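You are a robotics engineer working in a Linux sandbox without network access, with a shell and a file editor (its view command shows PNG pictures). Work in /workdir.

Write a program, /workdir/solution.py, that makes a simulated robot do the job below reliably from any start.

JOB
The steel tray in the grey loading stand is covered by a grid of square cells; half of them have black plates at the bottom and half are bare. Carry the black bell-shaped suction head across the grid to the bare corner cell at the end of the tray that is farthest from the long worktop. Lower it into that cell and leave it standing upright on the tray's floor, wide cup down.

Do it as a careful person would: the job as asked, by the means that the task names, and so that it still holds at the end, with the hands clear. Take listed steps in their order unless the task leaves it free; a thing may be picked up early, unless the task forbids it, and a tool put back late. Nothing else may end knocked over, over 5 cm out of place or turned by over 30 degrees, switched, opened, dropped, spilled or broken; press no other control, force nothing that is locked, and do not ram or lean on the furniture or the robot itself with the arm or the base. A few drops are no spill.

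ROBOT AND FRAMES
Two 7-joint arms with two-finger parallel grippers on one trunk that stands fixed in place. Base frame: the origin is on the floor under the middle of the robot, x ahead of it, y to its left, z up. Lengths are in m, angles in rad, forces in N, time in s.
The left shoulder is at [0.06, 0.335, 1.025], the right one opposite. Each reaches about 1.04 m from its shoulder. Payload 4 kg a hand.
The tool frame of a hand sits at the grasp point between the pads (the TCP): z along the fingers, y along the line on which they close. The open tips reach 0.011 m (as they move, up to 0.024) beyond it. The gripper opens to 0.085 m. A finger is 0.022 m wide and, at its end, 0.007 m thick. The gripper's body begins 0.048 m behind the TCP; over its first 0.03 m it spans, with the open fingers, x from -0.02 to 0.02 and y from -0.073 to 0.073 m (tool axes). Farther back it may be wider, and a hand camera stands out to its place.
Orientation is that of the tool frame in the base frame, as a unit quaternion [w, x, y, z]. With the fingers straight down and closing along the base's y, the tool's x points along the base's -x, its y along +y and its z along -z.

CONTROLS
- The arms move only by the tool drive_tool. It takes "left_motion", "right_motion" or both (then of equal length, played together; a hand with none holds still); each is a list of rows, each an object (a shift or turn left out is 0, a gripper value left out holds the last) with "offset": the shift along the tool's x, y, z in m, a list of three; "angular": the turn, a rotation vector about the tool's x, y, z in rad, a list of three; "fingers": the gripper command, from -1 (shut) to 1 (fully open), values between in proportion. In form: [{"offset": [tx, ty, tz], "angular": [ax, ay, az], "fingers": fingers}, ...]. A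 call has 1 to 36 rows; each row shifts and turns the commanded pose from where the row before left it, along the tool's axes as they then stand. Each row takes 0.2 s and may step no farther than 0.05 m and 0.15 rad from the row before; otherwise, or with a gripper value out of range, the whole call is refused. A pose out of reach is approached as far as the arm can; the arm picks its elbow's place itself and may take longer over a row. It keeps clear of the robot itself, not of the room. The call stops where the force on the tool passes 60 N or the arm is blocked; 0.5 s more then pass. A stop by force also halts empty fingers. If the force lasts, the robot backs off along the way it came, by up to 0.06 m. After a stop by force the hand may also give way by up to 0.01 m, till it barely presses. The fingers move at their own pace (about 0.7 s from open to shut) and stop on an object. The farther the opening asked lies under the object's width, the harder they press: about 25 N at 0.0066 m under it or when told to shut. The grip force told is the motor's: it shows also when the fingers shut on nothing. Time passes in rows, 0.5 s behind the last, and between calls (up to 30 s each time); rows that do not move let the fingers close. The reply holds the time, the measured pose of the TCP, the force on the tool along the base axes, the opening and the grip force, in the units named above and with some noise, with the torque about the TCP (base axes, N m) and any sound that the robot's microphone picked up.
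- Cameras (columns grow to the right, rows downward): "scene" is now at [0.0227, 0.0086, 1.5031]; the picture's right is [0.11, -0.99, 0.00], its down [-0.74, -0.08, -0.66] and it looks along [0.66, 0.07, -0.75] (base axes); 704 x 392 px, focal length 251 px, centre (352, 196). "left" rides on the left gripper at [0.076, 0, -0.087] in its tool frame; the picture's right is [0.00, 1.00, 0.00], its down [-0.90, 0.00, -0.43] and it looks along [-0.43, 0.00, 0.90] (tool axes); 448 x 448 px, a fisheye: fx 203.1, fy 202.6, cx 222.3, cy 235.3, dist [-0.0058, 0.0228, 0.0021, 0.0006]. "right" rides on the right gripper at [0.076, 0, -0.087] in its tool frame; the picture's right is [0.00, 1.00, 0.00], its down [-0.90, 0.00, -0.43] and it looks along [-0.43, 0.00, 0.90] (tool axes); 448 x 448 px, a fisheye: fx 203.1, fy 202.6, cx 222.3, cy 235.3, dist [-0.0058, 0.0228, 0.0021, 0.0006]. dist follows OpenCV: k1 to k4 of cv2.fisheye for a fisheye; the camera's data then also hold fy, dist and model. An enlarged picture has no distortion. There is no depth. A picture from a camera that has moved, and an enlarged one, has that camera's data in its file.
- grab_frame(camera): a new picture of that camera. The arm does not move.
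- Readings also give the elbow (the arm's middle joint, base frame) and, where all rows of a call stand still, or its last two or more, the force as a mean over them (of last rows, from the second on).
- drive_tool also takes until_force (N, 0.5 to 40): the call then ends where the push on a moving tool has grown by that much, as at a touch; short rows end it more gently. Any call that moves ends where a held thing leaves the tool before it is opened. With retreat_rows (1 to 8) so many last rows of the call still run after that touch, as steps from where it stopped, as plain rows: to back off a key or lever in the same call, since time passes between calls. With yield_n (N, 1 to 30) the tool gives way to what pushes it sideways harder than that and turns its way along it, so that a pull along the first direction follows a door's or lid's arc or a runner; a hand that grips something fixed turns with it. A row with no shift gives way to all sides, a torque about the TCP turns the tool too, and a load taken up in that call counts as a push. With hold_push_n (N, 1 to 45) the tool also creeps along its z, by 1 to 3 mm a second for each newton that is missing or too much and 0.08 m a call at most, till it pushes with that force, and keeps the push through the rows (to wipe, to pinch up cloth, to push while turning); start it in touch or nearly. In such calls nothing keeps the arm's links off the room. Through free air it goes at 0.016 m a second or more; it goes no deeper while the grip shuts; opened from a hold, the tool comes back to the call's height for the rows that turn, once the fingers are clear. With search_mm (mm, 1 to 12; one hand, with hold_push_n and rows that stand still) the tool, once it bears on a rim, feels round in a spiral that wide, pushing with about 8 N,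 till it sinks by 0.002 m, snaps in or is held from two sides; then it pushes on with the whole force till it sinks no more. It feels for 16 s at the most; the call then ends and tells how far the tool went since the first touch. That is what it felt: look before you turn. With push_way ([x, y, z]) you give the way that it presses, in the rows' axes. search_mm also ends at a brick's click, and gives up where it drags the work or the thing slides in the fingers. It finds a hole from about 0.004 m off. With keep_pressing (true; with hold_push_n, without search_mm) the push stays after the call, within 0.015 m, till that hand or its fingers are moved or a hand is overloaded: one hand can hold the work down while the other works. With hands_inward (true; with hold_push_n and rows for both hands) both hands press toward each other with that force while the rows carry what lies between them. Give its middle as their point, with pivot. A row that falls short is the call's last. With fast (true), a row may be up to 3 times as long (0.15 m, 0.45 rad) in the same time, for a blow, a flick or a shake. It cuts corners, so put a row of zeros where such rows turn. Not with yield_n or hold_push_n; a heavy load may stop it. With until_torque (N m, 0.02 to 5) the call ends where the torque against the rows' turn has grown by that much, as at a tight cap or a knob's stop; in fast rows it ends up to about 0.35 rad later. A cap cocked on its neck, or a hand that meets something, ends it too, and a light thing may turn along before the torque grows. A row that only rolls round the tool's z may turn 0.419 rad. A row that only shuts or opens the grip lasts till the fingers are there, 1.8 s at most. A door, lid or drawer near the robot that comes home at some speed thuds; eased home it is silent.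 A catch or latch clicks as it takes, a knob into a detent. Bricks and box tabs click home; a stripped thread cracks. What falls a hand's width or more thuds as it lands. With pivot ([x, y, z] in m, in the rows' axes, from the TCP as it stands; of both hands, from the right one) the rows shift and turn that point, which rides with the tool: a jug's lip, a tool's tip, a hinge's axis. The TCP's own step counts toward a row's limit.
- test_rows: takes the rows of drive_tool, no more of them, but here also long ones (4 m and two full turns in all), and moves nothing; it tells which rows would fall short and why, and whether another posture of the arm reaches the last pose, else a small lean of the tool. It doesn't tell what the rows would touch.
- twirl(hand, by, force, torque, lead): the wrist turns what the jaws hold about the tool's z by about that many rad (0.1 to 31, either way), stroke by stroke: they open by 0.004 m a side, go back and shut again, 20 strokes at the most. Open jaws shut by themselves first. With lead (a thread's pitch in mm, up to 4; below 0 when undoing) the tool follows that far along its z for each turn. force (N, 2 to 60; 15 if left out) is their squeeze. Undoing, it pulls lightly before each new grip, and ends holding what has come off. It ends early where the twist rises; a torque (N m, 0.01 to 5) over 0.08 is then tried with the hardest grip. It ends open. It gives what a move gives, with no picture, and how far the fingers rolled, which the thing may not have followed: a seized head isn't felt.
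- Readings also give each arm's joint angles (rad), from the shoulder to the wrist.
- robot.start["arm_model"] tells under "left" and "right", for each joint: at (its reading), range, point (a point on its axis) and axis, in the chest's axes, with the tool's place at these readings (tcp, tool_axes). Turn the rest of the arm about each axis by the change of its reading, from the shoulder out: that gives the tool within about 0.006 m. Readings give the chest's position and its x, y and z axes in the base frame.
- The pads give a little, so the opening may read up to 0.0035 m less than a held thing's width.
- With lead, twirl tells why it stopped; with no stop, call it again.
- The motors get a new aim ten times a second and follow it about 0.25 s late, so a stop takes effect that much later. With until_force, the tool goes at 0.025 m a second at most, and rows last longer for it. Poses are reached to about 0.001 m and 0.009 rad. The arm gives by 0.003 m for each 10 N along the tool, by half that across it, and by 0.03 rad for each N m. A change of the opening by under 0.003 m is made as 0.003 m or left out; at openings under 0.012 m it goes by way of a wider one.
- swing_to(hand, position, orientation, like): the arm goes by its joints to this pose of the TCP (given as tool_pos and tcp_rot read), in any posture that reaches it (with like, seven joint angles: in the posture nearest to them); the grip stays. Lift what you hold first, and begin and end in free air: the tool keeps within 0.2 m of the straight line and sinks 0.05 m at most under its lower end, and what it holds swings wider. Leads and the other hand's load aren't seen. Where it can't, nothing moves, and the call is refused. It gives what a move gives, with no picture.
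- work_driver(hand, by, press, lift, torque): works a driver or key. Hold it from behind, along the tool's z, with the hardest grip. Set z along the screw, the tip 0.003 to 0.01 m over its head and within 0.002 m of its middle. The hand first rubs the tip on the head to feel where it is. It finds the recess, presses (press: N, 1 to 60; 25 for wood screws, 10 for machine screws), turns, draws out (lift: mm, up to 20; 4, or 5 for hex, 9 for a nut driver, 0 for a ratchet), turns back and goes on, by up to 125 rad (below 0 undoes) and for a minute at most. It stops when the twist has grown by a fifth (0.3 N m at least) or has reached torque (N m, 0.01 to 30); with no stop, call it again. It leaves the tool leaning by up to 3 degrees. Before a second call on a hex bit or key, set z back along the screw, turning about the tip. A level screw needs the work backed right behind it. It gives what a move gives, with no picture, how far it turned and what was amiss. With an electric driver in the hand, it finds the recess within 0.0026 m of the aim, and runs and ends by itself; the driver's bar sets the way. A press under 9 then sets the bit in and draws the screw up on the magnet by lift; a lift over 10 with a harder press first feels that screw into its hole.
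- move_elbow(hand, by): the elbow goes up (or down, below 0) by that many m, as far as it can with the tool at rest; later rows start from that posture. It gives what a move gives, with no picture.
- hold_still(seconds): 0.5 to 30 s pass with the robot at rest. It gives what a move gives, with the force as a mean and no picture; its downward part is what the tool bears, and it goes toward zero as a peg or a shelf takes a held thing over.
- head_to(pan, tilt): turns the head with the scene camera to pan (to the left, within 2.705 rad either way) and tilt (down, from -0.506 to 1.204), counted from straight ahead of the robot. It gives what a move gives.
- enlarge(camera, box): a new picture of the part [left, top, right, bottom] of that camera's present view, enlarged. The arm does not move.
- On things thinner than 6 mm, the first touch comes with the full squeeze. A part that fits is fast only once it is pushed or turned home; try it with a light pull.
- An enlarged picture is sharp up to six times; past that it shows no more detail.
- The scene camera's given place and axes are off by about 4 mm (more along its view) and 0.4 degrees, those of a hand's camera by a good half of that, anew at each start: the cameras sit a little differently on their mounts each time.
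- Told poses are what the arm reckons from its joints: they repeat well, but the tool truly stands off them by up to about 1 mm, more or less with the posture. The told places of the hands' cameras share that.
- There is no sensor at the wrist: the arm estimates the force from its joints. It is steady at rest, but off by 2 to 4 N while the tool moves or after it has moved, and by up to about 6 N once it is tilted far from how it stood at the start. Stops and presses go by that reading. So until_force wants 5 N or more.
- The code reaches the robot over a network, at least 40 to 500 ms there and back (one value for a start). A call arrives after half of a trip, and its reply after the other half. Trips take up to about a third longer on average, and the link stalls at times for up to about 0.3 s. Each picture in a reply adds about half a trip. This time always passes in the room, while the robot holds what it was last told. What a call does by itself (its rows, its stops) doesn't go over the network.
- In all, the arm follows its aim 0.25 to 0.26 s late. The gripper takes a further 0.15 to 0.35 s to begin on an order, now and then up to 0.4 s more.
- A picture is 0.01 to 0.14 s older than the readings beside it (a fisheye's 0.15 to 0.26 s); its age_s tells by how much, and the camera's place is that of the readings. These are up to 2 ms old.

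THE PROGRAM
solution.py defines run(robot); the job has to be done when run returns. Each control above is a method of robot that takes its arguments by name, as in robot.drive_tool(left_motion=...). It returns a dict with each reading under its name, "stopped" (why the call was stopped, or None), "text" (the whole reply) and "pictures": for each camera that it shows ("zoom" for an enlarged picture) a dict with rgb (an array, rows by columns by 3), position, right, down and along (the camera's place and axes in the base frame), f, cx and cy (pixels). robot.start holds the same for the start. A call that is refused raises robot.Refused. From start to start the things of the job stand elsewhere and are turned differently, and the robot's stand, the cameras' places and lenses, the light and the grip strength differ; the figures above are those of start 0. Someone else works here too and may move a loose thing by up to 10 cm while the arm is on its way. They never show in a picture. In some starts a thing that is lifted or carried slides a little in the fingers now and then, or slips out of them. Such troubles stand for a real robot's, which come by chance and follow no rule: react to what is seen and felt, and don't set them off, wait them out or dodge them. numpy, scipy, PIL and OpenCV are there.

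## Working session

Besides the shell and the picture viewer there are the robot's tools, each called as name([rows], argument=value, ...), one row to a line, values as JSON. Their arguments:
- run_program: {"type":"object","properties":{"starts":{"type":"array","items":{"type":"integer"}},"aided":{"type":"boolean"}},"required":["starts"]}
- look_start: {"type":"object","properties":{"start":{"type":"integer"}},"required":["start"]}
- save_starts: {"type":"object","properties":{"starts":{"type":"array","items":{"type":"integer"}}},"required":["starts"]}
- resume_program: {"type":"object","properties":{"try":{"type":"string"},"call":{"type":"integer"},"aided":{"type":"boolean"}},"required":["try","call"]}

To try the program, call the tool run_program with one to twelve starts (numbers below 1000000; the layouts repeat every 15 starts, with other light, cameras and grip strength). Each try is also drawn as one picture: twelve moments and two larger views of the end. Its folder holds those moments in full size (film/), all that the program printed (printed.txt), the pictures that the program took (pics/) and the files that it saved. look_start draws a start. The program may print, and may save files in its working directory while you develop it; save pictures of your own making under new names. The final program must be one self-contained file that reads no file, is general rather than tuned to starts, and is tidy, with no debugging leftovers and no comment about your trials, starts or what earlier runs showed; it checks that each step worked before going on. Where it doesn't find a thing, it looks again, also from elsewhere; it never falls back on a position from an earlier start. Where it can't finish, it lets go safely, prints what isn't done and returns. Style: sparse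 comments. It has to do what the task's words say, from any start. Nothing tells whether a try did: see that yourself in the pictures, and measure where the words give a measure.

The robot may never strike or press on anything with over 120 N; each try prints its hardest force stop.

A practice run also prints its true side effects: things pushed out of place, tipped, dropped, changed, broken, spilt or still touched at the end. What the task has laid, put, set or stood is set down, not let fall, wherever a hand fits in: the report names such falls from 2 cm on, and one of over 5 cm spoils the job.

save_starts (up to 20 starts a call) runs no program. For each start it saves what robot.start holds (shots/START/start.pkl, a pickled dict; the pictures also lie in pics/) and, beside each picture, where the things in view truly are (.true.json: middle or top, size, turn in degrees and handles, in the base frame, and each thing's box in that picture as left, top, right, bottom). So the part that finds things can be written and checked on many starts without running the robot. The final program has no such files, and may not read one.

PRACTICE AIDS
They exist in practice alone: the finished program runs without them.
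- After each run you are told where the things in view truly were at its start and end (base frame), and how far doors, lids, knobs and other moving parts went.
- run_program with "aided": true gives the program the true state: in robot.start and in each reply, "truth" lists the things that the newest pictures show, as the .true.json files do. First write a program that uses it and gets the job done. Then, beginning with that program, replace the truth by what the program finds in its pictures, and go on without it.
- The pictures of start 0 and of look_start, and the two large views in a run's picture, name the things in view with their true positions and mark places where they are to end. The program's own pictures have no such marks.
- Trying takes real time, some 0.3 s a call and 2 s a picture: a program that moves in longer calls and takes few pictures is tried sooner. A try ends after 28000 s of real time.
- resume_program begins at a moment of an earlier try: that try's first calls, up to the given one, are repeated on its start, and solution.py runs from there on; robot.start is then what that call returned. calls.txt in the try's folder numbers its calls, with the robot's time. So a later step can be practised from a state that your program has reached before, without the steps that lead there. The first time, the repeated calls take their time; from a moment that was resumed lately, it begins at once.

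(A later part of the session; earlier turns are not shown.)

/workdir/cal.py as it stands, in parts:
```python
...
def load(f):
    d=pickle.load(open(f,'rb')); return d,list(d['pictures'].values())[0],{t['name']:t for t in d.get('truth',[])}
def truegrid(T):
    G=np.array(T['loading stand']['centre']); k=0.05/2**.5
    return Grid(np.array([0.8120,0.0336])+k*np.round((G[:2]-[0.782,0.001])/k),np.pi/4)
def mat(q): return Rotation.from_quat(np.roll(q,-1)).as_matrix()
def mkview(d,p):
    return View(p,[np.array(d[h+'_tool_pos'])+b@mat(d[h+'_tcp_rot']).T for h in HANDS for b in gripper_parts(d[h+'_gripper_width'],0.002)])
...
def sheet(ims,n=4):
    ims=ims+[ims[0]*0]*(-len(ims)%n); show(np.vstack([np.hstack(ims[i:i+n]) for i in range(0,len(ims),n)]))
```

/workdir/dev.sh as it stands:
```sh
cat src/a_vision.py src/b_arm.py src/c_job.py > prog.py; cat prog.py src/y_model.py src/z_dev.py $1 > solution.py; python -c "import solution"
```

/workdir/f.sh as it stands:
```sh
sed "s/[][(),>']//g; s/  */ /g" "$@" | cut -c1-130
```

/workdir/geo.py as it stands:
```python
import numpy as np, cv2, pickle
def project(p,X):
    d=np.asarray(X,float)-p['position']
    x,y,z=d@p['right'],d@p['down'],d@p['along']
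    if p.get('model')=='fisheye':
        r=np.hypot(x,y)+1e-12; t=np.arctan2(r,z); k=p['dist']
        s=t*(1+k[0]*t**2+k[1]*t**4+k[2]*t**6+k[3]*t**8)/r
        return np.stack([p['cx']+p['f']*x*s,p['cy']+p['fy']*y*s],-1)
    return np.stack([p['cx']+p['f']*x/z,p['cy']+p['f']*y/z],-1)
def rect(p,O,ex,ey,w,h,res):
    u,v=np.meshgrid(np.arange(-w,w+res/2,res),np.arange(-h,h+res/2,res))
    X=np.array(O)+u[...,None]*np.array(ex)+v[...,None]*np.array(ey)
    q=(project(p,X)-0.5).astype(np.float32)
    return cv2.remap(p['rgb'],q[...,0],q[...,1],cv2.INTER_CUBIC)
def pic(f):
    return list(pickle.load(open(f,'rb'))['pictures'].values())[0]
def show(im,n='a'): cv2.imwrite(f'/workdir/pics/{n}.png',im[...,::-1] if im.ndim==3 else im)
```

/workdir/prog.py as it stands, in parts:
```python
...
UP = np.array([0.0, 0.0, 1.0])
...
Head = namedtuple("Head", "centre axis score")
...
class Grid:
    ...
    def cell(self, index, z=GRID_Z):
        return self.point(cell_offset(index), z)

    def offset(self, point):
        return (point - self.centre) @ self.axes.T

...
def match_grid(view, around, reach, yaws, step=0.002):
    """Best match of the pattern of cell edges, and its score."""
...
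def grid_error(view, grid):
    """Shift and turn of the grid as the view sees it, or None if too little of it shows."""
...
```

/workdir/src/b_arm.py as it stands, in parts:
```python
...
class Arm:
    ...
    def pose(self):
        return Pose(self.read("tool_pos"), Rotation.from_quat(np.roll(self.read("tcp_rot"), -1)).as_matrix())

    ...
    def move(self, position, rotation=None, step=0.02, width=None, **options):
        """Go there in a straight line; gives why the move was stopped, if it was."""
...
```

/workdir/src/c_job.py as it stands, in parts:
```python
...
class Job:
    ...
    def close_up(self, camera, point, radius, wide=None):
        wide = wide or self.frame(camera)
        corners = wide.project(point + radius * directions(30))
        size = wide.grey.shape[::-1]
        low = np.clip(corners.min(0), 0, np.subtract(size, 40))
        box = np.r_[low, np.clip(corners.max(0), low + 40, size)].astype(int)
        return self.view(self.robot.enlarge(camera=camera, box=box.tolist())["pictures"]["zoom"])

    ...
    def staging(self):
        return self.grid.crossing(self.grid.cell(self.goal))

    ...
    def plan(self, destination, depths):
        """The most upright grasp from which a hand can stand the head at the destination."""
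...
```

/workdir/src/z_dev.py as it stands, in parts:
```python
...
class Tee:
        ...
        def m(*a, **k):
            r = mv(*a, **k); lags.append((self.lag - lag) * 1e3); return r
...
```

```bash
cd /workdir && cat > seg.sh <<'E'
sed "s/[][(),>']//g; s/  */ /g; s/drive //; s/ 0\./ ./g; s/ -0\./ -./g" runs/$1/full.txt | cut -c1-${4:-125} | awk "/^ ?#$2 /,/^ ?#$3 /" | grep -v -e grab_frame -e enlarge -e 'has_slid False' -e ' level '
E
sh seg.sh 014_start15 38 60; echo ...; sh seg.sh 014_start15 73 100
```

```text
 #38 l 1 t 50.0 .7631 -.1053 .8818 F -.3 .1 1.4 w .056 T .764 -.105 .87 0 
 #39 l 1 t 50.8 .7632 -.1053 .8818 F -1.2 .8 4.7 w .056 T .764 -.105 .87 0 
 #40 l 1 t 51.7 .7632 -.1053 .8817 F -2.7 1.4 7.5 w .056 T .764 -.105 .87 0 
 #41 l 1 t 52.6 .7632 -.1053 .8818 F 1.3 -.5 4.6 w .056 T .764 -.105 .87 0 
#41 feel l -15.0 lag0 .9 -.7 -.9 2.1 5. 1.6 True
#41 t53 stand idx .5 .5 z0.877 tilt 2 s0.90 | err -1.3 -1.7 6.7 T 0
 #42 l 1 t 54.7 .7631 -.1052 .8816 F -.2 .1 2.0 w .0646 T .763 -.105 .87 0 
 #43 l 1 t 56.0 .7631 -.1052 .8817 F -.2 .1 2.1 w .0848 T .763 -.105 .87 0 
 #44 l 3 t 57.4 .7626 -.106 .9345 F -.3 1.3 1.8 w .0848 T .763 -.105 .87 0 
#47 t57 find_head idx .5 .5 z0.870 tilt 0 s0.95 | err -.1 -1.3 . T 0
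#47 t57 plan right 18 12 0 idx .5 .5 z0.870 tilt 0 s0.95 | err -.1 -1.3 . T 0
 #48 l 6 t 61.5 .7121 -.0738 1.0206 F 1.0 1.0 .0 w .0848 T .763 -.105 .87 0 
 #49 swing l 0 t 66.6 .5828 -.0279 1.0199 F -2.3 1.1 2.6 w .0848 T .763 -.105 .87 0 
 #50 l 2 t 67.7 .5992 -.0393 1.0002 F -1.4 1.1 3.0 w .0848 T .763 -.105 .87 0 
 #51 swing r 0 t 72.8 .684 -.1318 1.0203 F .3 -.7 .0 w .0851 T .763 -.105 .87 0 
 #52 r 6 t 74.7 .7609 -.1065 .9396 F .2 -1.3 .3 w .0851 T .812 -.114 .835 25 
Looking again: the head is not where it was
 #54 r 1 t 76.0 .7606 -.1071 .9391 F -.2 -.9 .0 w .0851 T .829 -.105 .833 22 
 #55 r 3 t 77.4 .7611 -.1062 .9935 F -.5 .2 .1 w .0851 T .829 -.105 .833 22 
 #59 l 4 t 79.8 .5497 -.0045 1.0202 F -1.5 1.6 3.3 w .0848 T .829 -.105 .833 22 
 #60 swing l 0 t 80.9 .5597 .0217 1.0399 F -1.5 1.5 2.0 w .0848 T .829 -.105 .833 22 
...
 #73 r 4 t 106.3 .8189 -.1178 .8692 F -.7 -1.9 1.1 w .0851 T .829 -.105 .833 22 
#74 t106 track idx 1.2 -.2 z0.834 tilt 22 s0.92 | err 3. -1.6 1.1 T 22
 #75 r 1 t 107.6 .8191 -.1185 .869 F -.1 -1.6 2.1 w .0851 T .829 -.105 .833 22 
 #76 r 1 t 108.8 .819 -.1186 .8691 F -.2 -2.9 .9 w .0624 T .83 -.105 .833 22 
 #77 r 1 t 110.6 .8185 -.1173 .8705 F -2.0 .0 3.1 w .056 T .831 -.105 .833 21 
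#78 t111 sight 1.7 -4.2 29.4 .3 -7.6 29.4 idx 1.2 -.2 z0.833 tilt 21 s0.91 | err 2.6 -1.6 .3 T 21
#78 t111 pick idx 1.2 -.2 z0.833 tilt 21 s0.91 | err 2.6 -1.6 .3 T 21
 #79 r 15 t 114.6 .8185 -.1178 .9411 F -2.0 .0 1.0 w .056 T .825 -.109 .902 6 
#80 t115 sight . -.7 -1.4 .1 -.4 -1.4 idx 1. -.2 z0.904 tilt 21 s0.91 | err 8.6 1.8 1.9 T 6
 #81 r 4 t 116.5 .8278 -.1084 .9447 F -2.6 -.2 -.1 w .056 T .826 -.11 .904 13 
 #82 r 3 t 117.7 .8164 -.0498 .9457 F -1.4 .4 .7 w .0557 T .811 -.053 .905 23 
 #83 r 2 t 118.8 .8167 -.0505 .9456 F -6.1 -.3 25.7 w .0557 T .812 -.054 .905 23 
Looking again: the arm fell short
 #84 r 1 t 121.2 .8169 -.0508 .9457 F -.5 -.9 .8 w .0646 T .769 -.061 .843 6 
 #85 r 1 t 122.5 .8169 -.0508 .9457 F -.6 -1.0 .8 w .0848 T .765 -.059 .835 31 
 #86 r 3 t 124.5 .8156 -.0534 .9717 F -.3 .1 -.7 w .0848 T .765 -.059 .835 31 
 #90 swing l 0 t 130.7 .6084 .0579 1.0398 F -2.2 2.1 1.8 w .0848 T .765 -.059 .835 31 
 #91 r 4 t 132.9 .76 -.075 1.0196 F -.6 -1.5 .8 w .0848 T .765 -.059 .835 31 
 #92 swing r 0 t 137.6 .5976 -.1338 1.0395 F .1 -2.5 .8 w .0848 T .765 -.059 .835 31 
 #99 swing l 0 t 146.2 .4604 .4701 1.1701 F -.9 .6 1.6 w .0848 T .765 -.059 .835 31 
 #100 swing r 0 t 151.5 .4603 -.4696 1.1697 F .7 -2.0 1.2 w .0848 T .765 -.059 .835 31 
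```

```bash
cd /workdir && sh seg.sh 014_start12 13 37; echo ...; sh seg.sh 014_start12 46 66;  echo ...; sh seg.sh 014_start12 138 156
```

```text
 #13 l 1 t 24.7 .6442 .2499 .8982 F -2.0 -1.6 .9 w .0851 T .646 .251 .89 0 
 #14 l 1 t 25.8 .6443 .2499 .8983 F -2.0 -1.7 .9 w .0625 T .646 .251 .89 0 
 #15 l 4 t 27.2 .6445 .2497 .9104 F -1.9 -1.3 -2.7 w .0561 T .646 .25 .901 0 
 #16 l 1 t 28.5 .6444 .2497 .9103 F -1.8 -1.3 -1.6 w .0561 T .646 .25 .901 0 
 #17 l 1 t 29.3 .6444 .2499 .9159 F -1.0 -1.5 -1.5 w .0561 T .646 .25 .906 0 
#17 feel l 4.5 lag0 -.5 1.1 False
#18 t29 sight idx 3.8 5.7 z0.906 tilt 1 s0.87 | err -.8 -.7 .2 T 0
#18 t29 pick idx 3.8 5.7 z0.906 tilt 1 s0.87 | err -.8 -.7 .2 T 0
 #19 l 2 t 30.4 .6444 .2499 .9245 F -.1 -1.9 -1.2 w .0561 T .646 .25 .915 0 
#20 t30 sight -. . .3 -.7 .2 .2 idx 3.8 5.7 z0.915 tilt 1 s0.87 | err -.8 -.7 -.2 T 0
 #21 l 4 t 31.9 .5903 .1997 .9237 F 1.6 .1 -1.3 w .0561 T .592 .199 .894 3 
#22 t32 sight nan nan nan nan nan nan idx 2.7 5.7 z0.914 tilt 1 s0.87 | err -1. .1 20. T 3
The head slid in the left hand.
#22 t32 sight -.8 .9 21.8 3.5 5.4 21.5 idx 2.7 5.7 z0.893 tilt 5 s0.92 | err -4.3 -.7 -.7 T 3
#22 t32 has_slid True idx 2.7 5.7 z0.893 tilt 5 s0.92 | err -4.3 -.7 -.7 T 3
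 #23 l 5 t 34.2 .5909 .2001 .9469 F 1.8 .3 -4.1 w .0561 T .594 .197 .905 7 
 #24 l 1 t 35.0 .5885 .1988 .9474 F 1.2 .9 -2.9 w .0561 T .595 .198 .905 5 
 #25 l 2 t 35.9 .5908 .1967 .9336 F -1.8 .8 9.9 w .0561 T .597 .196 .891 3 
#26 t36 sight -.8 -3.5 6.9 2.4 2.9 5.7 idx 2.7 5.7 z0.903 tilt 1 s0.92 | err -5.9 .8 11.1 T 3
The head slid in the left hand.
#26 t36 sight -.5 -4.8 10.1 4.7 13.6 5.1 idx 2.6 5.7 z0.895 tilt 18 s0.92 | err -8.9 .8 2.7 T 3
#26 t36 has_slid True idx 2.6 5.7 z0.895 tilt 18 s0.92 | err -8.9 .8 2.7 T 3
 #27 l 4 t 38.0 .5897 .1976 .9415 F -.1 .3 -1.0 w .0561 T .595 .197 .899 4 
 #28 l 3 t 39.7 .5769 .1977 .9405 F 3.2 -2.8 -2.0 w .0561 T .596 .197 .902 18 
 #29 l 1 t 40.4 .5796 .197 .9404 F 2.2 -3.4 -2.5 w .0561 T .598 .196 .902 18 
 #30 l 1 t 41.2 .5801 .1972 .9351 F 1.4 -4.5 .2 w .0561 T .599 .196 .897 18 
#31 t41 sight -. .3 .9 .8 . .9 idx 2.6 5.7 z0.897 tilt 0 s0.92 | err -9.3 .7 .4 T 18
 #32 l 1 t 42.1 .5804 .1974 .935 F .8 -4.9 5.4 w .0561 T .599 .196 .897 18 
 #33 l 1 t 42.8 .5804 .1972 .935 F 2.2 -4.2 3.9 w .0561 T .599 .196 .897 18 
#33 feel l -15.0 lag0 2.1 2.9 .9 True
#33 t43 stand idx 2.6 5.7 z0.897 tilt 0 s0.92 | err -9.3 .7 .4 T 18
 #34 l 1 t 44.8 .5803 .1973 .935 F 1.9 -4.1 -2.0 w .0649 T .609 .194 .89 0 
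 #35 l 1 t 46.2 .5803 .1972 .935 F 1.8 -4.1 -2.0 w .0851 T .609 .194 .89 0 
 #36 l 3 t 47.3 .5794 .1977 .988 F 3.1 -3.1 -2.2 w .0851 T .609 .194 .89 0 
...
#46 t68 track idx 2.8 5.4 z0.890 tilt 0 s0.90 | err -.3 .1 -. T 0
 #47 r 1 t 69.4 .6099 .193 .8975 F -1.7 2.4 .9 w .0851 T .609 .194 .89 0 
 #48 r 1 t 70.6 .6086 .1931 .8976 F -1.1 2.3 1.1 w .0625 T .609 .194 .89 0 
 #49 r 4 t 71.9 .6083 .1933 .9061 F .0 2.6 -8.7 w .0563 T .609 .194 .89 0 
 #50 r 1 t 73.9 .609 .1941 .9072 F -.3 2.7 .6 w .0649 T .609 .194 .89 0 
 #51 r 1 t 75.1 .6089 .1941 .9071 F -.3 2.6 .5 w .0847 T .609 .194 .89 0 
 #52 r 3 t 76.2 .6092 .1933 .9646 F -.3 1.0 -2.6 w .0847 T .609 .194 .89 0 
#53 t76 track idx 2.8 5.2 z0.890 tilt 0 s0.89 | err -. .2 -. T 0
 #54 r 1 t 78.0 .609 .1933 .9656 F -.4 1.3 -1.9 w .0 T .609 .194 .89 0 
 #55 r 1 t 78.7 .6101 .1955 .9667 F -.4 1.8 -1.6 w .0 T .609 .194 .89 0 
 #56 r 3 t 79.9 .6098 .1951 .9525 F -1.8 2.7 2.2 w .0 T .609 .194 .89 0 
 #57 r 1 t 80.7 .6095 .1952 .9509 F -2.1 3.0 2.6 w .0 T .609 .194 .89 0 
 #58 r 1 t 81.4 .6096 .1951 .95 F -2.1 2.8 4.3 w .0 T .609 .194 .89 0 
 #59 r 1 t 82.2 .6097 .1949 .9481 F -1.8 3.0 5.4 w .0 T .609 .194 .89 0 
 #60 r 1 t 82.9 .6098 .1949 .9477 F -2.3 2.4 7.1 w .0 T .609 .194 .89 0 
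 #61 r 1 t 83.7 .6098 .1949 .9482 F -1.7 2.8 5.2 w .0 T .609 .194 .89 0 
#61 feel r -8.0 lag0 .9 .4 1.5 1.6 3.2 1.5 True
 #62 r 5 t 85.2 .6097 .1947 .9712 F -1.7 2.5 -.7 w .0 T .609 .194 .89 0 
 #63 r 1 t 86.8 .6096 .1948 .9712 F -1.8 2.5 -.3 w .0847 T .609 .194 .89 0 
#63 t87 vent idx 2.8 5.2 z0.890 tilt 0 s0.89 | err -. .2 -. T 0
#64 t87 track idx 2.8 5.4 z0.890 tilt 0 s0.88 | err -.8 -.1 -. T 0
 #65 r 1 t 88.0 .6077 .1941 .9579 F -1.3 1.1 -.6 w .0847 T .609 .194 .89 0 
...
#139 t158 sight -. . . .1 -. . idx .5 .5 z0.870 tilt 0 s0.94 | err -1.2 . -.2 T 0
#139 t158 line_up idx .5 .5 z0.870 tilt 0 s0.94 | err -1.2 . -.2 T 0
 #140 r 1 t 159.2 .7244 -.1429 .912 F -.1 -.5 -1.0 w .0561 T .728 -.142 .873 0 
 #141 r 4 t 160.5 .7249 -.1891 .9126 F .4 1.0 -.4 w .0561 T .729 -.188 .874 0 
 #142 r 1 t 161.3 .7239 -.1886 .913 F .6 1.0 -1.3 w .0561 T .728 -.188 .874 0 
 #143 r 1 t 162.0 .7239 -.1887 .9089 F -.7 .2 -.6 w .0561 T .728 -.188 .87 0 
 #144 r 1 t 162.8 .7238 -.1889 .9065 F -1.2 .6 -.5 w .0561 T .728 -.188 .868 0 
 #145 r 1 t 163.6 .724 -.1887 .9034 F -1.8 .1 .1 w .0561 T .728 -.188 .865 0 
#145 feel r -9.0 lag0 1.0 -1.1 -.5 -.6 False
#146 t164 sight .1 -.1 -.5 -.3 -1. -.7 idx .1 .2 z0.864 tilt 0 s0.94 | err -1.9 .4 -.6 T 0
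 #147 r 8 t 165.8 .7241 -.1885 .8683 F -.5 .1 1.2 w .0552 T .728 -.188 .826 0 
 #148 r 5 t 167.4 .727 -.2017 .8694 F -.6 1.0 .7 w .0552 T .731 -.201 .827 0 
 #149 r 1 t 168.1 .7261 -.2016 .8672 F -1.2 .3 2.4 w .0552 T .73 -.201 .825 0 
 #150 r 1 t 168.9 .7262 -.2016 .8672 F -1.5 .2 4.9 w .0552 T .73 -.201 .825 0 
 #151 r 1 t 169.6 .7262 -.2016 .8672 F -.7 .4 4.5 w .0552 T .73 -.201 .825 0 
#151 feel r -14.4 lag0 1.1 .2 2.6 .8 True
#151 t170 seat idx . -. z0.830 tilt 0 s0.94 | err -.8 .5 5.4 T 0
 #152 r 1 t 170.8 .7259 -.2016 .8659 F .4 .2 2.3 w .0651 T .73 -.201 .825 0 
 #153 r 1 t 171.9 .7259 -.2016 .866 F .0 .3 2.3 w .0851 T .73 -.201 .825 0 
 #154 r 3 t 173.3 .7261 -.202 .921 F -1.1 2.1 1.6 w .0851 T .73 -.201 .825 0 
```

```bash
cd /workdir && cat > t.py <<'E'
from cal import *
ims=[]
for f in ['014_start12/p146','014_start12/p096','014_start15/p080','014_start12/p026']:
    d,p,T=load(f'runs/{f}.pkl'); ims.append(np.asarray(p['rgb'],np.uint8))
    print(f,T.keys())
sheet(ims,2)
E
python t.py; sh seg.sh 014_start15 68 72; ls runs/014_start15/film
```

```text
014_start12/p146 dict_keys(['suction head', 'loading stand', 'vent button', 'black nest plate', 'steel cell grid', 'steel parts tray', 'sliding carrier plate', 'aluminium blank'])
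014_start12/p096 dict_keys(['suction head', 'first outer open grid cell', 'loading stand', 'vent button', 'black nest plate', 'steel cell grid', 'sliding carrier plate', 'steel parts tray', 'machined bush', 'disc deburrer plug', 'disc deburrer cord', 'red-ringed short bush', 'finished part carrier', 'square cover plate'])
014_start15/p080 dict_keys(['suction head', 'first outer open grid cell', 'loading stand', 'vent button', 'steel cell grid', 'sliding carrier plate', 'steel parts tray', 'black nest plate', 'disc deburrer plug', 'disc deburrer cord', 'machined bush', 'abrasive disc', 'aluminium blank', 'red-ringed short bush', 'finished part carrier'])
014_start12/p026 dict_keys(['suction head', 'first outer open grid cell', 'loading stand', 'vent button', 'black nest plate', 'steel cell grid', 'sliding carrier plate', 'steel parts tray', 'square cover plate', 'disc deburrer plug', 'disc deburrer cord', 'machined bush'])
#68 t88 find_head idx 1.2 -.2 z0.834 tilt 22 s0.92 | err .7 -1.2 1.1 T 22
#68 t88 plan right 32 22 0 idx 1.2 -.2 z0.834 tilt 22 s0.92 | err .7 -1.2 1.1 T 22
 #69 swing l 0 t 98.4 .4604 .4702 1.1696 F -.7 1.2 2.0 w .0848 T .829 -.105 .833 22 
 #70 swing r 0 t 101.2 .7095 -.1511 1.0202 F .0 -2.4 .0 w .0851 T .829 -.105 .833 22 
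 #71 r 9 t 103.7 .8187 -.1198 .9068 F .5 -2.8 1.9 w .0851 T .829 -.105 .833 22 
00_0s.png
01_18s.png
02_30s.png
03_48s.png
04_67s.png
05_78s.png
06_98s.png
07_111s.png
08_125s.png
09_152s.png
10_161s.png
11_171s.png
```

View /workdir/pics/a.png

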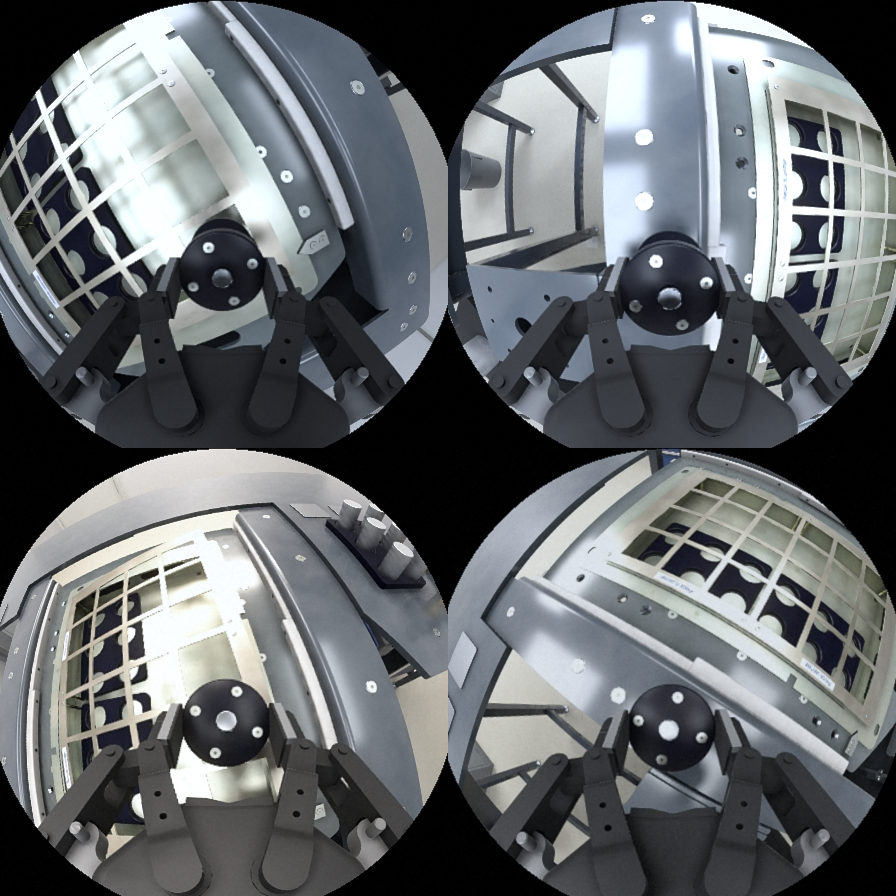

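```bash
cd /workdir && cat > t.py <<'E'
from cal import *
for f in ['078','080','087','088']:
    d,p,T=load(f'runs/014_start15/p{f}.pkl'); print(f,d['right_elbow'],d['right_joint angles'],mat(d['right_tcp_rot'])[:,2],T.get('suction head'))
print(np.array(d['arm_model']['right']['range']).T)
for f in sorted(glob.glob('runs/014_start12/p*.pkl'))[8:45]:
    d,p,T=load(f)
    if 'dist' not in p or 'loading stand' not in T: continue
    g=truegrid(T); v=mkview(d,p); e=grid_error(v,g); m=match_grid(v,g.centre,0.016,[g.yaw])
    print(f[-8:-4],list(d['pictures'])[0][0],(m[0].centre-g.centre)[:2]*1e3,'%.2f'%m[1],None if e is None else e*1e3)
E
python t.py
```

```text
078 [0.4098, -0.3749, 1.2541] [-0.11, 1.0, -0.51, 1.244, 0.024, 0.295, 0.48] [ 0.55  0.42 -0.72] {'name': 'suction head', 'centre': [0.831, -0.105, 0.833], 'size': [0.057, 0.057, 0.06], 'yaw': 157.0, 'tilt': 21, 'foot_top_z': [0.792, 0.874]}
080 [0.385, -0.3681, 1.289] [-0.096, 0.899, -0.496, 1.185, 0.009, 0.436, 0.436] [ 0.55  0.42 -0.72] {'name': 'suction head', 'centre': [0.825, -0.109, 0.902], 'size': [0.057, 0.057, 0.06], 'yaw': 159.0, 'tilt': 6, 'foot_top_z': [0.868, 0.936]}
087 [0.4211, -0.2289, 1.2163] [0.286, 1.103, -0.216, 0.349, 0.131, 1.3, 0.201] [ 0.34  0.19 -0.92] {'name': 'suction head', 'centre': [0.765, -0.059, 0.835], 'size': [0.057, 0.057, 0.06], 'yaw': 145.0, 'tilt': 31, 'foot_top_z': [0.789, 0.881]}
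088 [0.4211, -0.2289, 1.2163] [0.286, 1.103, -0.216, 0.349, 0.131, 1.3, 0.201] [ 0.34  0.19 -0.92] {'name': 'suction head', 'centre': [0.765, -0.059, 0.835], 'size': [0.057, 0.057, 0.06], 'yaw': 145.0, 'tilt': 31, 'foot_top_z': [0.789, 0.881]}
[[-3.05 -2.2  -3.05  0.03 -3.05 -2.04 -3.05]
 [ 3.05  2.2   3.05  2.53  3.05  2.04  3.05]]
p026 l [-1.41 -1.41] 0.76 [-1.58 -0.66  0.01  0.35 -0.86 -0.45]
p031 l [-1.41  1.41] 0.83 [-1.01  0.01 -0.59  0.54 -0.74 -0.94]
p037 l [0. 0.] 0.82 [-0.5  -0.43  0.07  0.01 -1.02 -0.99]
p044 r [-8.49  8.49] 0.36 [-3.39  2.19 -7.52  0.56  0.49 -3.52]
p046 r [-7.07  7.07] 0.23 [-3.64  0.53 -6.13 -0.1   0.17 -4.6 ]
p053 r [-12.73   4.24] 0.36 [-4.95  0.67 -7.96  0.56  0.68 -5.77]
p064 r [-8.49  5.66] 0.40 [-4.17  0.47 -6.96  0.33  0.55 -4.87]
p066 r [-11.31   8.49] 0.35 [-3.3   2.75 -7.13  0.33  0.41  5.  ]
p068 r [-5.66  5.66] 0.23 [-3.75 -0.44 -6.4  -0.12  0.13 -4.94]
p075 r [-8.49  5.66] 0.42 [-3.28  0.4  -6.51  0.35  0.58 -4.76]
p086 r [-8.49  5.66] 0.41 [-3.91  0.35 -6.95  0.33  0.48 -4.6 ]
p088 r [-7.07  4.24] 0.40 [-3.44 -0.34 -5.38  0.3   0.33 -4.54]
p090 r [-5.66  5.66] 0.24 [-3.16 -0.13 -5.74  0.01  0.18 -3.53]
p096 r [-7.07  7.07] 0.30 [-3.99  0.01 -7.55  0.32  0.25 -4.89]
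p098 r [-9.9  9.9] 0.35 [-4.68  0.57 -7.66  0.31  0.59 -4.8 ]
p100 r [-5.66  5.66] 0.39 [-3.72 -1.21 -6.68  0.49 -0.11 -5.32]
p102 r [-7.07  4.24] 0.33 [-3.08 -1.58 -7.41  0.24 -0.21 -3.06]
p104 r [-5.66  2.83] 0.44 [-1.51 -0.57 -7.43  0.25 -0.19 -3.31]
p106 r [-5.66  0.  ] 0.41 [-1.78 -0.24 -6.57 -0.06 -0.15 -2.14]
p108 r [-7.07 -4.24] 0.34 [-1.71 -1.17 -8.4  -1.53  0.71 -5.9 ]
p110 r [-5.66 -5.66] 0.36 [-7.13 -7.38 -0.62  0.23  0.09 -2.49]
p113 r [-1.41 -9.9 ] 0.32 [ -1.77 -13.52   1.3    0.1    0.22  -2.61]
p123 r [-5.66 -8.49] 0.44 [-7.02 -7.88 -0.77  0.48 -0.19  0.51]
p128 r [-1.41 -4.24] 0.48 [-1.41 -0.29 -6.93 -0.42  0.33 -3.63]
p130 r [-5.66 -8.49] 0.40 [-7.21 -7.43 -1.22  0.47 -0.5  -2.42]
p132 r [-1.41 -7.07] 0.30 [-2.16 -0.73 -7.12 -0.3   0.04 -3.2 ]
p136 r [-2.83 -8.49] 0.29 [ -4.78 -10.43   2.54   0.31  -0.04  -3.  ]
p137 r [-2.83 -8.49] 0.29 [ -4.85 -10.39   2.58   0.33  -0.06  -3.24]
p138 l [-1.41  1.41] 0.60 [-1.52  0.45 -0.19 -0.13 -0.16  0.44]
p146 r [ 0.   -8.49] 0.24 [-1.9  -0.93 -7.47 -0.33 -0.25 -3.44]
p155 r [-1.41 -7.07] 0.31 [-1.26 -0.75 -6.18 -0.32  0.05 -3.92]
```

```bash
cd /workdir && cat > e6.py <<'E'

def _run(robot):
    job = Job(robot); arm = job.arms[1]
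    r = robot.hold_still(seconds=0.5); print(r['text'][:900])
    arm.move(arm.aim.position - 0.012 * UP); print(arm.readings['text'][:900])
    v = job.close_up('scene', arm.pose.position, 0.25); w = job.close_up('left', arm.pose.position, 0.25)
    cv2.imwrite('x.png', np.hstack([cv2.resize(a.rgb[..., ::-1], (500, 500)) for a in (v, w)]))
E
sh dev.sh e6.py
```

```text
(no output)
```

resume_program(try="runs/014_start15", call=82, aided=true)

```text
start 15: the program ran to its end; ended at 121 s after 6 calls; force stops 0; side effects: suction head is still touched; picture: runs/015_start15/film.png
truly, at the start (base frame, m): suction head middle [0.677, 0.285, 0.89], turned 73.0 degrees; first outer open grid cell top [0.764, -0.153, 0.795], turned 135.0 degrees; loading stand middle [0.782, 0.001, 0.43], turned 135.0 degrees; disc deburrer plug middle [0.321, 0.467, 0.912], turned 135.0 degrees; disc deburrer cord middle [0.357, 0.524, 0.896]; black nest plate middle [0.697, 0.009, 0.8], turned 135.0 degrees
truly, at the end (base frame, m): suction head middle [0.812, -0.054, 0.905], turned 155.0 degrees; first outer open grid cell top [0.764, -0.153, 0.795], turned 135.0 degrees; loading stand middle [0.782, 0.001, 0.43], turned 135.0 degrees; vent button middle [0.822, -0.048, 0.935], slid to -0.0 (shut 0.0, open 0.003); steel cell grid middle [0.825, 0.032, 0.836], turned 138.0 degrees; sliding carrier plate middle [0.832, 0.045, 0.826], slid to 0.0 (shut 0.0, open 0.24); steel parts tray middle [0.814, 0.034, 0.812], turned 135.0 degrees; black nest plate middle [0.7, 0.004, 0.8], turned 131.0 degrees; black nest plate middle [0.841, 0.145, 0.8], turned 139.0 degrees; disc deburrer plug middle [0.321, 0.467, 0.912], turned 135.0 degrees;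 disc deburrer cord middle [0.357, 0.524, 0.896]; machined bush middle [0.49, 0.642, 0.902], turned 135.0 degrees; abrasive disc middle [0.245, 0.599, 0.961], turned to 0.0 degrees (shut 0.0, open 360.0); red-ringed short bush middle [0.444, 0.688, 0.902], turned 135.0 degrees; finished part carrier middle [0.467, 0.665, 0.876], turned 135.0 degrees; machined bush middle [0.537, 0.689, 0.902], turned 135.0 degrees
truly, parts that move: abrasive disc turns from 0 (shut) to 360 (open) degrees: 0 at the start, 0 to 0 on the way, 0 at the end; sliding carrier plate slides from 0 (shut) to 240 (open) mm: 0 at the start, 0 to 0 on the way, 0 at the end; vent button slides from 0 (shut) to 3 (open) mm: -0 at the start, -0 to -0 on the way, -0 at the end
[ WARN:0@232.344] global loadsave.cpp:1063 imwrite_ Unsupported depth image for selected encoder is fallbacked to CV_8U.
```

```bash
cd /workdir && grep -v '^left' runs/015_start15/log.txt | cut -c1-300; cat > t.py <<'E'
from cal import *
for f in ['074','078','080','087','094']:
    d,p,T=load(f'runs/014_start15/p{f}.pkl'); print(f,T.get('steel cell grid'),T.get('steel parts tray'))
E
python t.py
```

```text
time_s: 118.9
right_tool_pos: [0.8168, -0.0507, 0.946]
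right_tcp_rot: [-0.049, 0.942, 0.269, 0.194]
right_contact_force: [-0.3, -0.4, 1.9]
right_mean force: [-0.34, -0.69, 1.64]
right_ft_torque: [0.43, 0.23, 0.08]
right_gripper_width: 0.0557
right_grasp_force: 24.5
right_joint angles: [0.279, 1.103, -0.225, 0.435, 0.136, 1.215, 0.194]
right_elbow: [0.422, -0.232, 1.216]
chest position: [-0.0001, -0.0, 1.0247]
chest axes: [[1.0, 0.0, 0.0001], [0.0, 1.0, 0.0], [-0.0001, 0.0, 1.0]]
head pan, tilt: [0.0, 0.801]
time_s: 119.8
right_tool_pos: [0.8163, -0.0508, 0.9458]
right_tcp_rot: [-0.049, 0.942, 0.268, 0.198]
right_contact_force: [-3.6, -1.8, 12.5]
right_ft_torque: [0.41, 0.39, 0.03]
right_gripper_width: 0.0557
right_grasp_force: 24.7
right_joint angles: [0.276, 1.091, -0.225, 0.464, 0.136, 1.19, 0.19]
right_elbow: [0.42, -0.234, 1.2198]
right joints allow a turn about the tool's z of: [3.316, -2.967]
chest position: [-0.0004, -0.0, 1.0247]
chest axes: [[1.0, 0.0, 0.0004], [0.0, 1.0, 0.0], [-0.0004, 0.0, 1.0]]
head pan, tilt: [0.0, 0.801]
074 {'name': 'steel cell grid', 'centre': [0.813, 0.033, 0.817], 'size': [0.29, 0.448, 0.045], 'yaw': 135.0, 'tilt': 0, 'foot_top_z': [0.795, 0.84]} {'name': 'steel parts tray', 'centre': [0.814, 0.034, 0.812], 'size': [0.334, 0.521, 0.04], 'yaw': 135.0, 'tilt': 0, 'foot_top_z': [0.792, 0.832]}
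078 {'name': 'steel cell grid', 'centre': [0.813, 0.033, 0.817], 'size': [0.29, 0.448, 0.045], 'yaw': 135.0, 'tilt': 0, 'foot_top_z': [0.795, 0.84]} {'name': 'steel parts tray', 'centre': [0.814, 0.034, 0.812], 'size': [0.334, 0.521, 0.04], 'yaw': 135.0, 'tilt': 0, 'foot_top_z': [0.792, 0.832]}
080 {'name': 'steel cell grid', 'centre': [0.823, 0.03, 0.836], 'size': [0.29, 0.448, 0.045], 'yaw': 137.0, 'tilt': 8, 'foot_top_z': [0.794, 0.879]} {'name': 'steel parts tray', 'centre': [0.814, 0.034, 0.812], 'size': [0.334, 0.521, 0.04], 'yaw': 135.0, 'tilt': 0, 'foot_top_z': [0.792, 0.832]}
087 {'name': 'steel cell grid', 'centre': [0.825, 0.032, 0.836], 'size': [0.29, 0.448, 0.045], 'yaw': 138.0, 'tilt': 8, 'foot_top_z': [0.794, 0.879]} {'name': 'steel parts tray', 'centre': [0.814, 0.034, 0.812], 'size': [0.334, 0.521, 0.04], 'yaw': 135.0, 'tilt': 0, 'foot_top_z': [0.792, 0.832]}
094 {'name': 'steel cell grid', 'centre': [0.825, 0.032, 0.836], 'size': [0.29, 0.448, 0.045], 'yaw': 138.0, 'tilt': 8, 'foot_top_z': [0.794, 0.879]} {'name': 'steel parts tray', 'centre': [0.814, 0.034, 0.812], 'size': [0.334, 0.521, 0.04], 'yaw': 135.0, 'tilt': 0, 'foot_top_z': [0.792, 0.832]}
```

View /workdir/runs/015_start15/x.png

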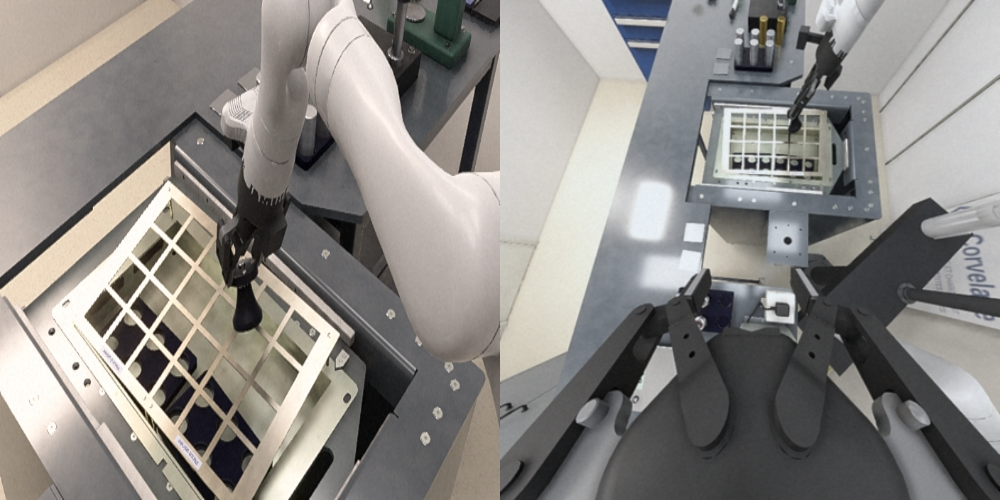

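```bash
cd /workdir && sh f.sh runs/014_start0/log.txt | head -12; sh seg.sh 014_start0 19 24; sh seg.sh 014_start6 55 66; cat > t.py <<'E'
from cal import *
class R: pass
for s in range(15):
    d=pickle.load(open(f'shots/{s}/start.pkl','rb')); import json
    T={}
    for f in glob.glob(f'shots/{s}/pics/*.true.json'):
        j=json.load(open(f)); j=j if isinstance(j,list) else j.get('things',j)
        T.update({t['name']:t for t in j})
    r=R(); r.start=d; job=Job(r); job.grid=truegrid(T); job.goal=np.array([0,0]); c=np.array(T['suction head']['centre']); job.head=Head(c,UP,1)
    out=[]
    arms=job.arms
    for a in arms:
        job.arms=[a]
        try: g=job.plan(job.grid.cell(job.staging()),[1]); out.append((a.name,round(np.degrees(g.bearing)),round(np.degrees(g.tilt))))
        except GiveUp: out.append(None)
    print(s,c[:2],job.grid.offset(c),out)
E
python t.py
```

```text
#5 t11 survey idx 3.7 5.7 z0.890 tilt 0 s0.80 | err -5.1 -5.1 -0. T 0
#5 t11 plan left -5 27 1 idx 3.7 5.7 z0.890 tilt 0 s0.80 | err -5.1 -5.1 -0. T 0
#31 t54 vent idx 3.8 5.7 z0.890 tilt 0 s0.92 | err -1.6 1.3 0. T 0
#42 t67 pick idx 3.8 5.7 z0.905 tilt 3 s0.89 | err -0.7 -0.4 0.2 T 0
#71 t97 find_head idx 0.6 0.5 z0.870 tilt 0 s0.94 | err 0.1 1.7 -0. T 0
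#71 t97 plan right 18 12 0 idx 0.6 0.5 z0.870 tilt 0 s0.94 | err 0.1 1.7 -0. T 0
Looking again: the head is out of this hands reach
#82 t118 find_head idx 1. 0.5 z0.870 tilt 0 s0.92 | err 1.1 0.5 0. T 0
#82 t118 plan right 19 17 1 idx 1. 0.5 z0.870 tilt 0 s0.92 | err 1.1 0.5 0. T 0
#94 t142 pick idx 1. 0.5 z0.870 tilt 0 s0.89 | err 0.4 -0.1 -0. T 0
#112 t160 find_head idx 0.5 0.5 z0.870 tilt 0 s0.93 | err 0.9 0.2 0. T 0
#112 t160 plan right 18 12 0 idx 0.5 0.5 z0.870 tilt 0 s0.93 | err 0.9 0.2 0. T 0
 #19 l 1 t 37.4 .6765 .286 .9102 F .5 -.7 .2 w .0648 T .677 .285 .89 0 
 #20 l 1 t 39.0 .6762 .286 .9097 F .5 -.6 .1 w .0848 T .677 .285 .89 0 
 #21 l 3 t 40.4 .6758 .2873 .967 F -.6 -1.7 -.9 w .0848 T .677 .285 .89 0 
#22 t40 track idx 3.8 5.7 z0.890 tilt 0 s0.92 | err -1.6 1.3 . T 0
 #23 l 1 t 43.1 .676 .2871 .9667 F -.2 -1.5 -.5 w .0 T .677 .285 .89 0 
 #24 l 1 t 44.2 .6727 .286 .9656 F -.5 .1 -1.1 w .0 T .677 .285 .89 0 
 #55 r 1 t 80.2 .7272 -.14 .9095 F .4 .6 -.8 w .0851 T .729 -.139 .87 0 
 #56 r 1 t 81.6 .727 -.14 .9094 F -.6 -.2 .1 w .0625 T .729 -.139 .87 0 
 #57 r 1 t 83.4 .7271 -.1399 .9097 F -1.7 1.5 1.0 w .0562 T .729 -.139 .87 0 
#58 t83 sight -1.4 -4.8 22.3 -.4 -18.4 20.7 idx .5 .5 z0.870 tilt 0 s0.88 | err .3 -1.2 . T 0
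#58 t83 pick idx .5 .5 z0.870 tilt 0 s0.88 | err .3 -1.2 . T 0
#61 t83 sight .2 -. -.2 . -. -.2 idx .5 .5 z0.870 tilt 1 s0.92 | err .3 -.8 .3 T 0
#61 t83 line_up idx .5 .5 z0.870 tilt 1 s0.92 | err .3 -.8 .3 T 0
 #62 r 1 t 86.1 .7272 -.1404 .913 F -.6 1.5 -2.3 w .0562 T .729 -.14 .873 0 
 #63 r 4 t 87.6 .7265 -.1877 .9139 F 1.3 1.3 -2.4 w .0496 T .728 -.188 .825 0 
Looking again: the head is not in the fingers
 #64 r 1 t 89.2 .7265 -.188 .9134 F .3 1.5 -2.4 w .0651 T .728 -.188 .825 0 
 #65 r 1 t 90.5 .7265 -.188 .9135 F .5 1.6 -2.3 w .0851 T .728 -.188 .825 0 
 #66 r 3 t 91.8 .7269 -.188 .969 F -.9 1.0 -1.8 w .0851 T .728 -.188 .825 0 
0 [0.68 0.28] [0.08 0.27] [('left', -5, 27), ('right', 45, 37)]
1 [0.74 0.29] [0.18 0.28] [('left', -3, 37), ('right', 43, 47)]
2 [0.51 0.2 ] [-0.05  0.28] [('left', -17, 17), ('right', 50, 12)]
3 [0.52 0.16] [-0.07  0.25] [('left', -21, 17), ('right', 47, 12)]
4 [0.54 0.15] [-0.11  0.27] [('left', -21, 27), ('right', 45, 12)]
5 [0.74 0.37] [0.19 0.28] [('left', 3, 27), ('right', 61, 62)]
6 [0.67 0.29] [0.13 0.28] [('left', -4, 27), ('right', 46, 37)]
7 [0.69 0.26] [0.13 0.24] [('left', -7, 27), ('right', 43, 37)]
8 [0.42 0.05] [-0.21  0.28] [('left', -38, 27), ('right', 46, 12)]
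9 [0.62 0.28] [0.04 0.26] [('left', -5, 17), ('right', 48, 32)]
10 [0.7  0.28] [0.15 0.25] [('left', -4, 27), ('right', 44, 42)]
11 [0.65 0.16] [0.02 0.25] [('left', -32, 37), ('right', 40, 17)]
12 [0.65 0.25] [0.09 0.27] [('left', -8, 27), ('right', 45, 27)]
13 [0.58 0.2 ] [-0.04  0.28] [('left', -14, 27), ('right', 46, 17)]
14 [0.47 0.12] [-0.14  0.25] [('left', -28, 17), ('right', 48, 12)]
```

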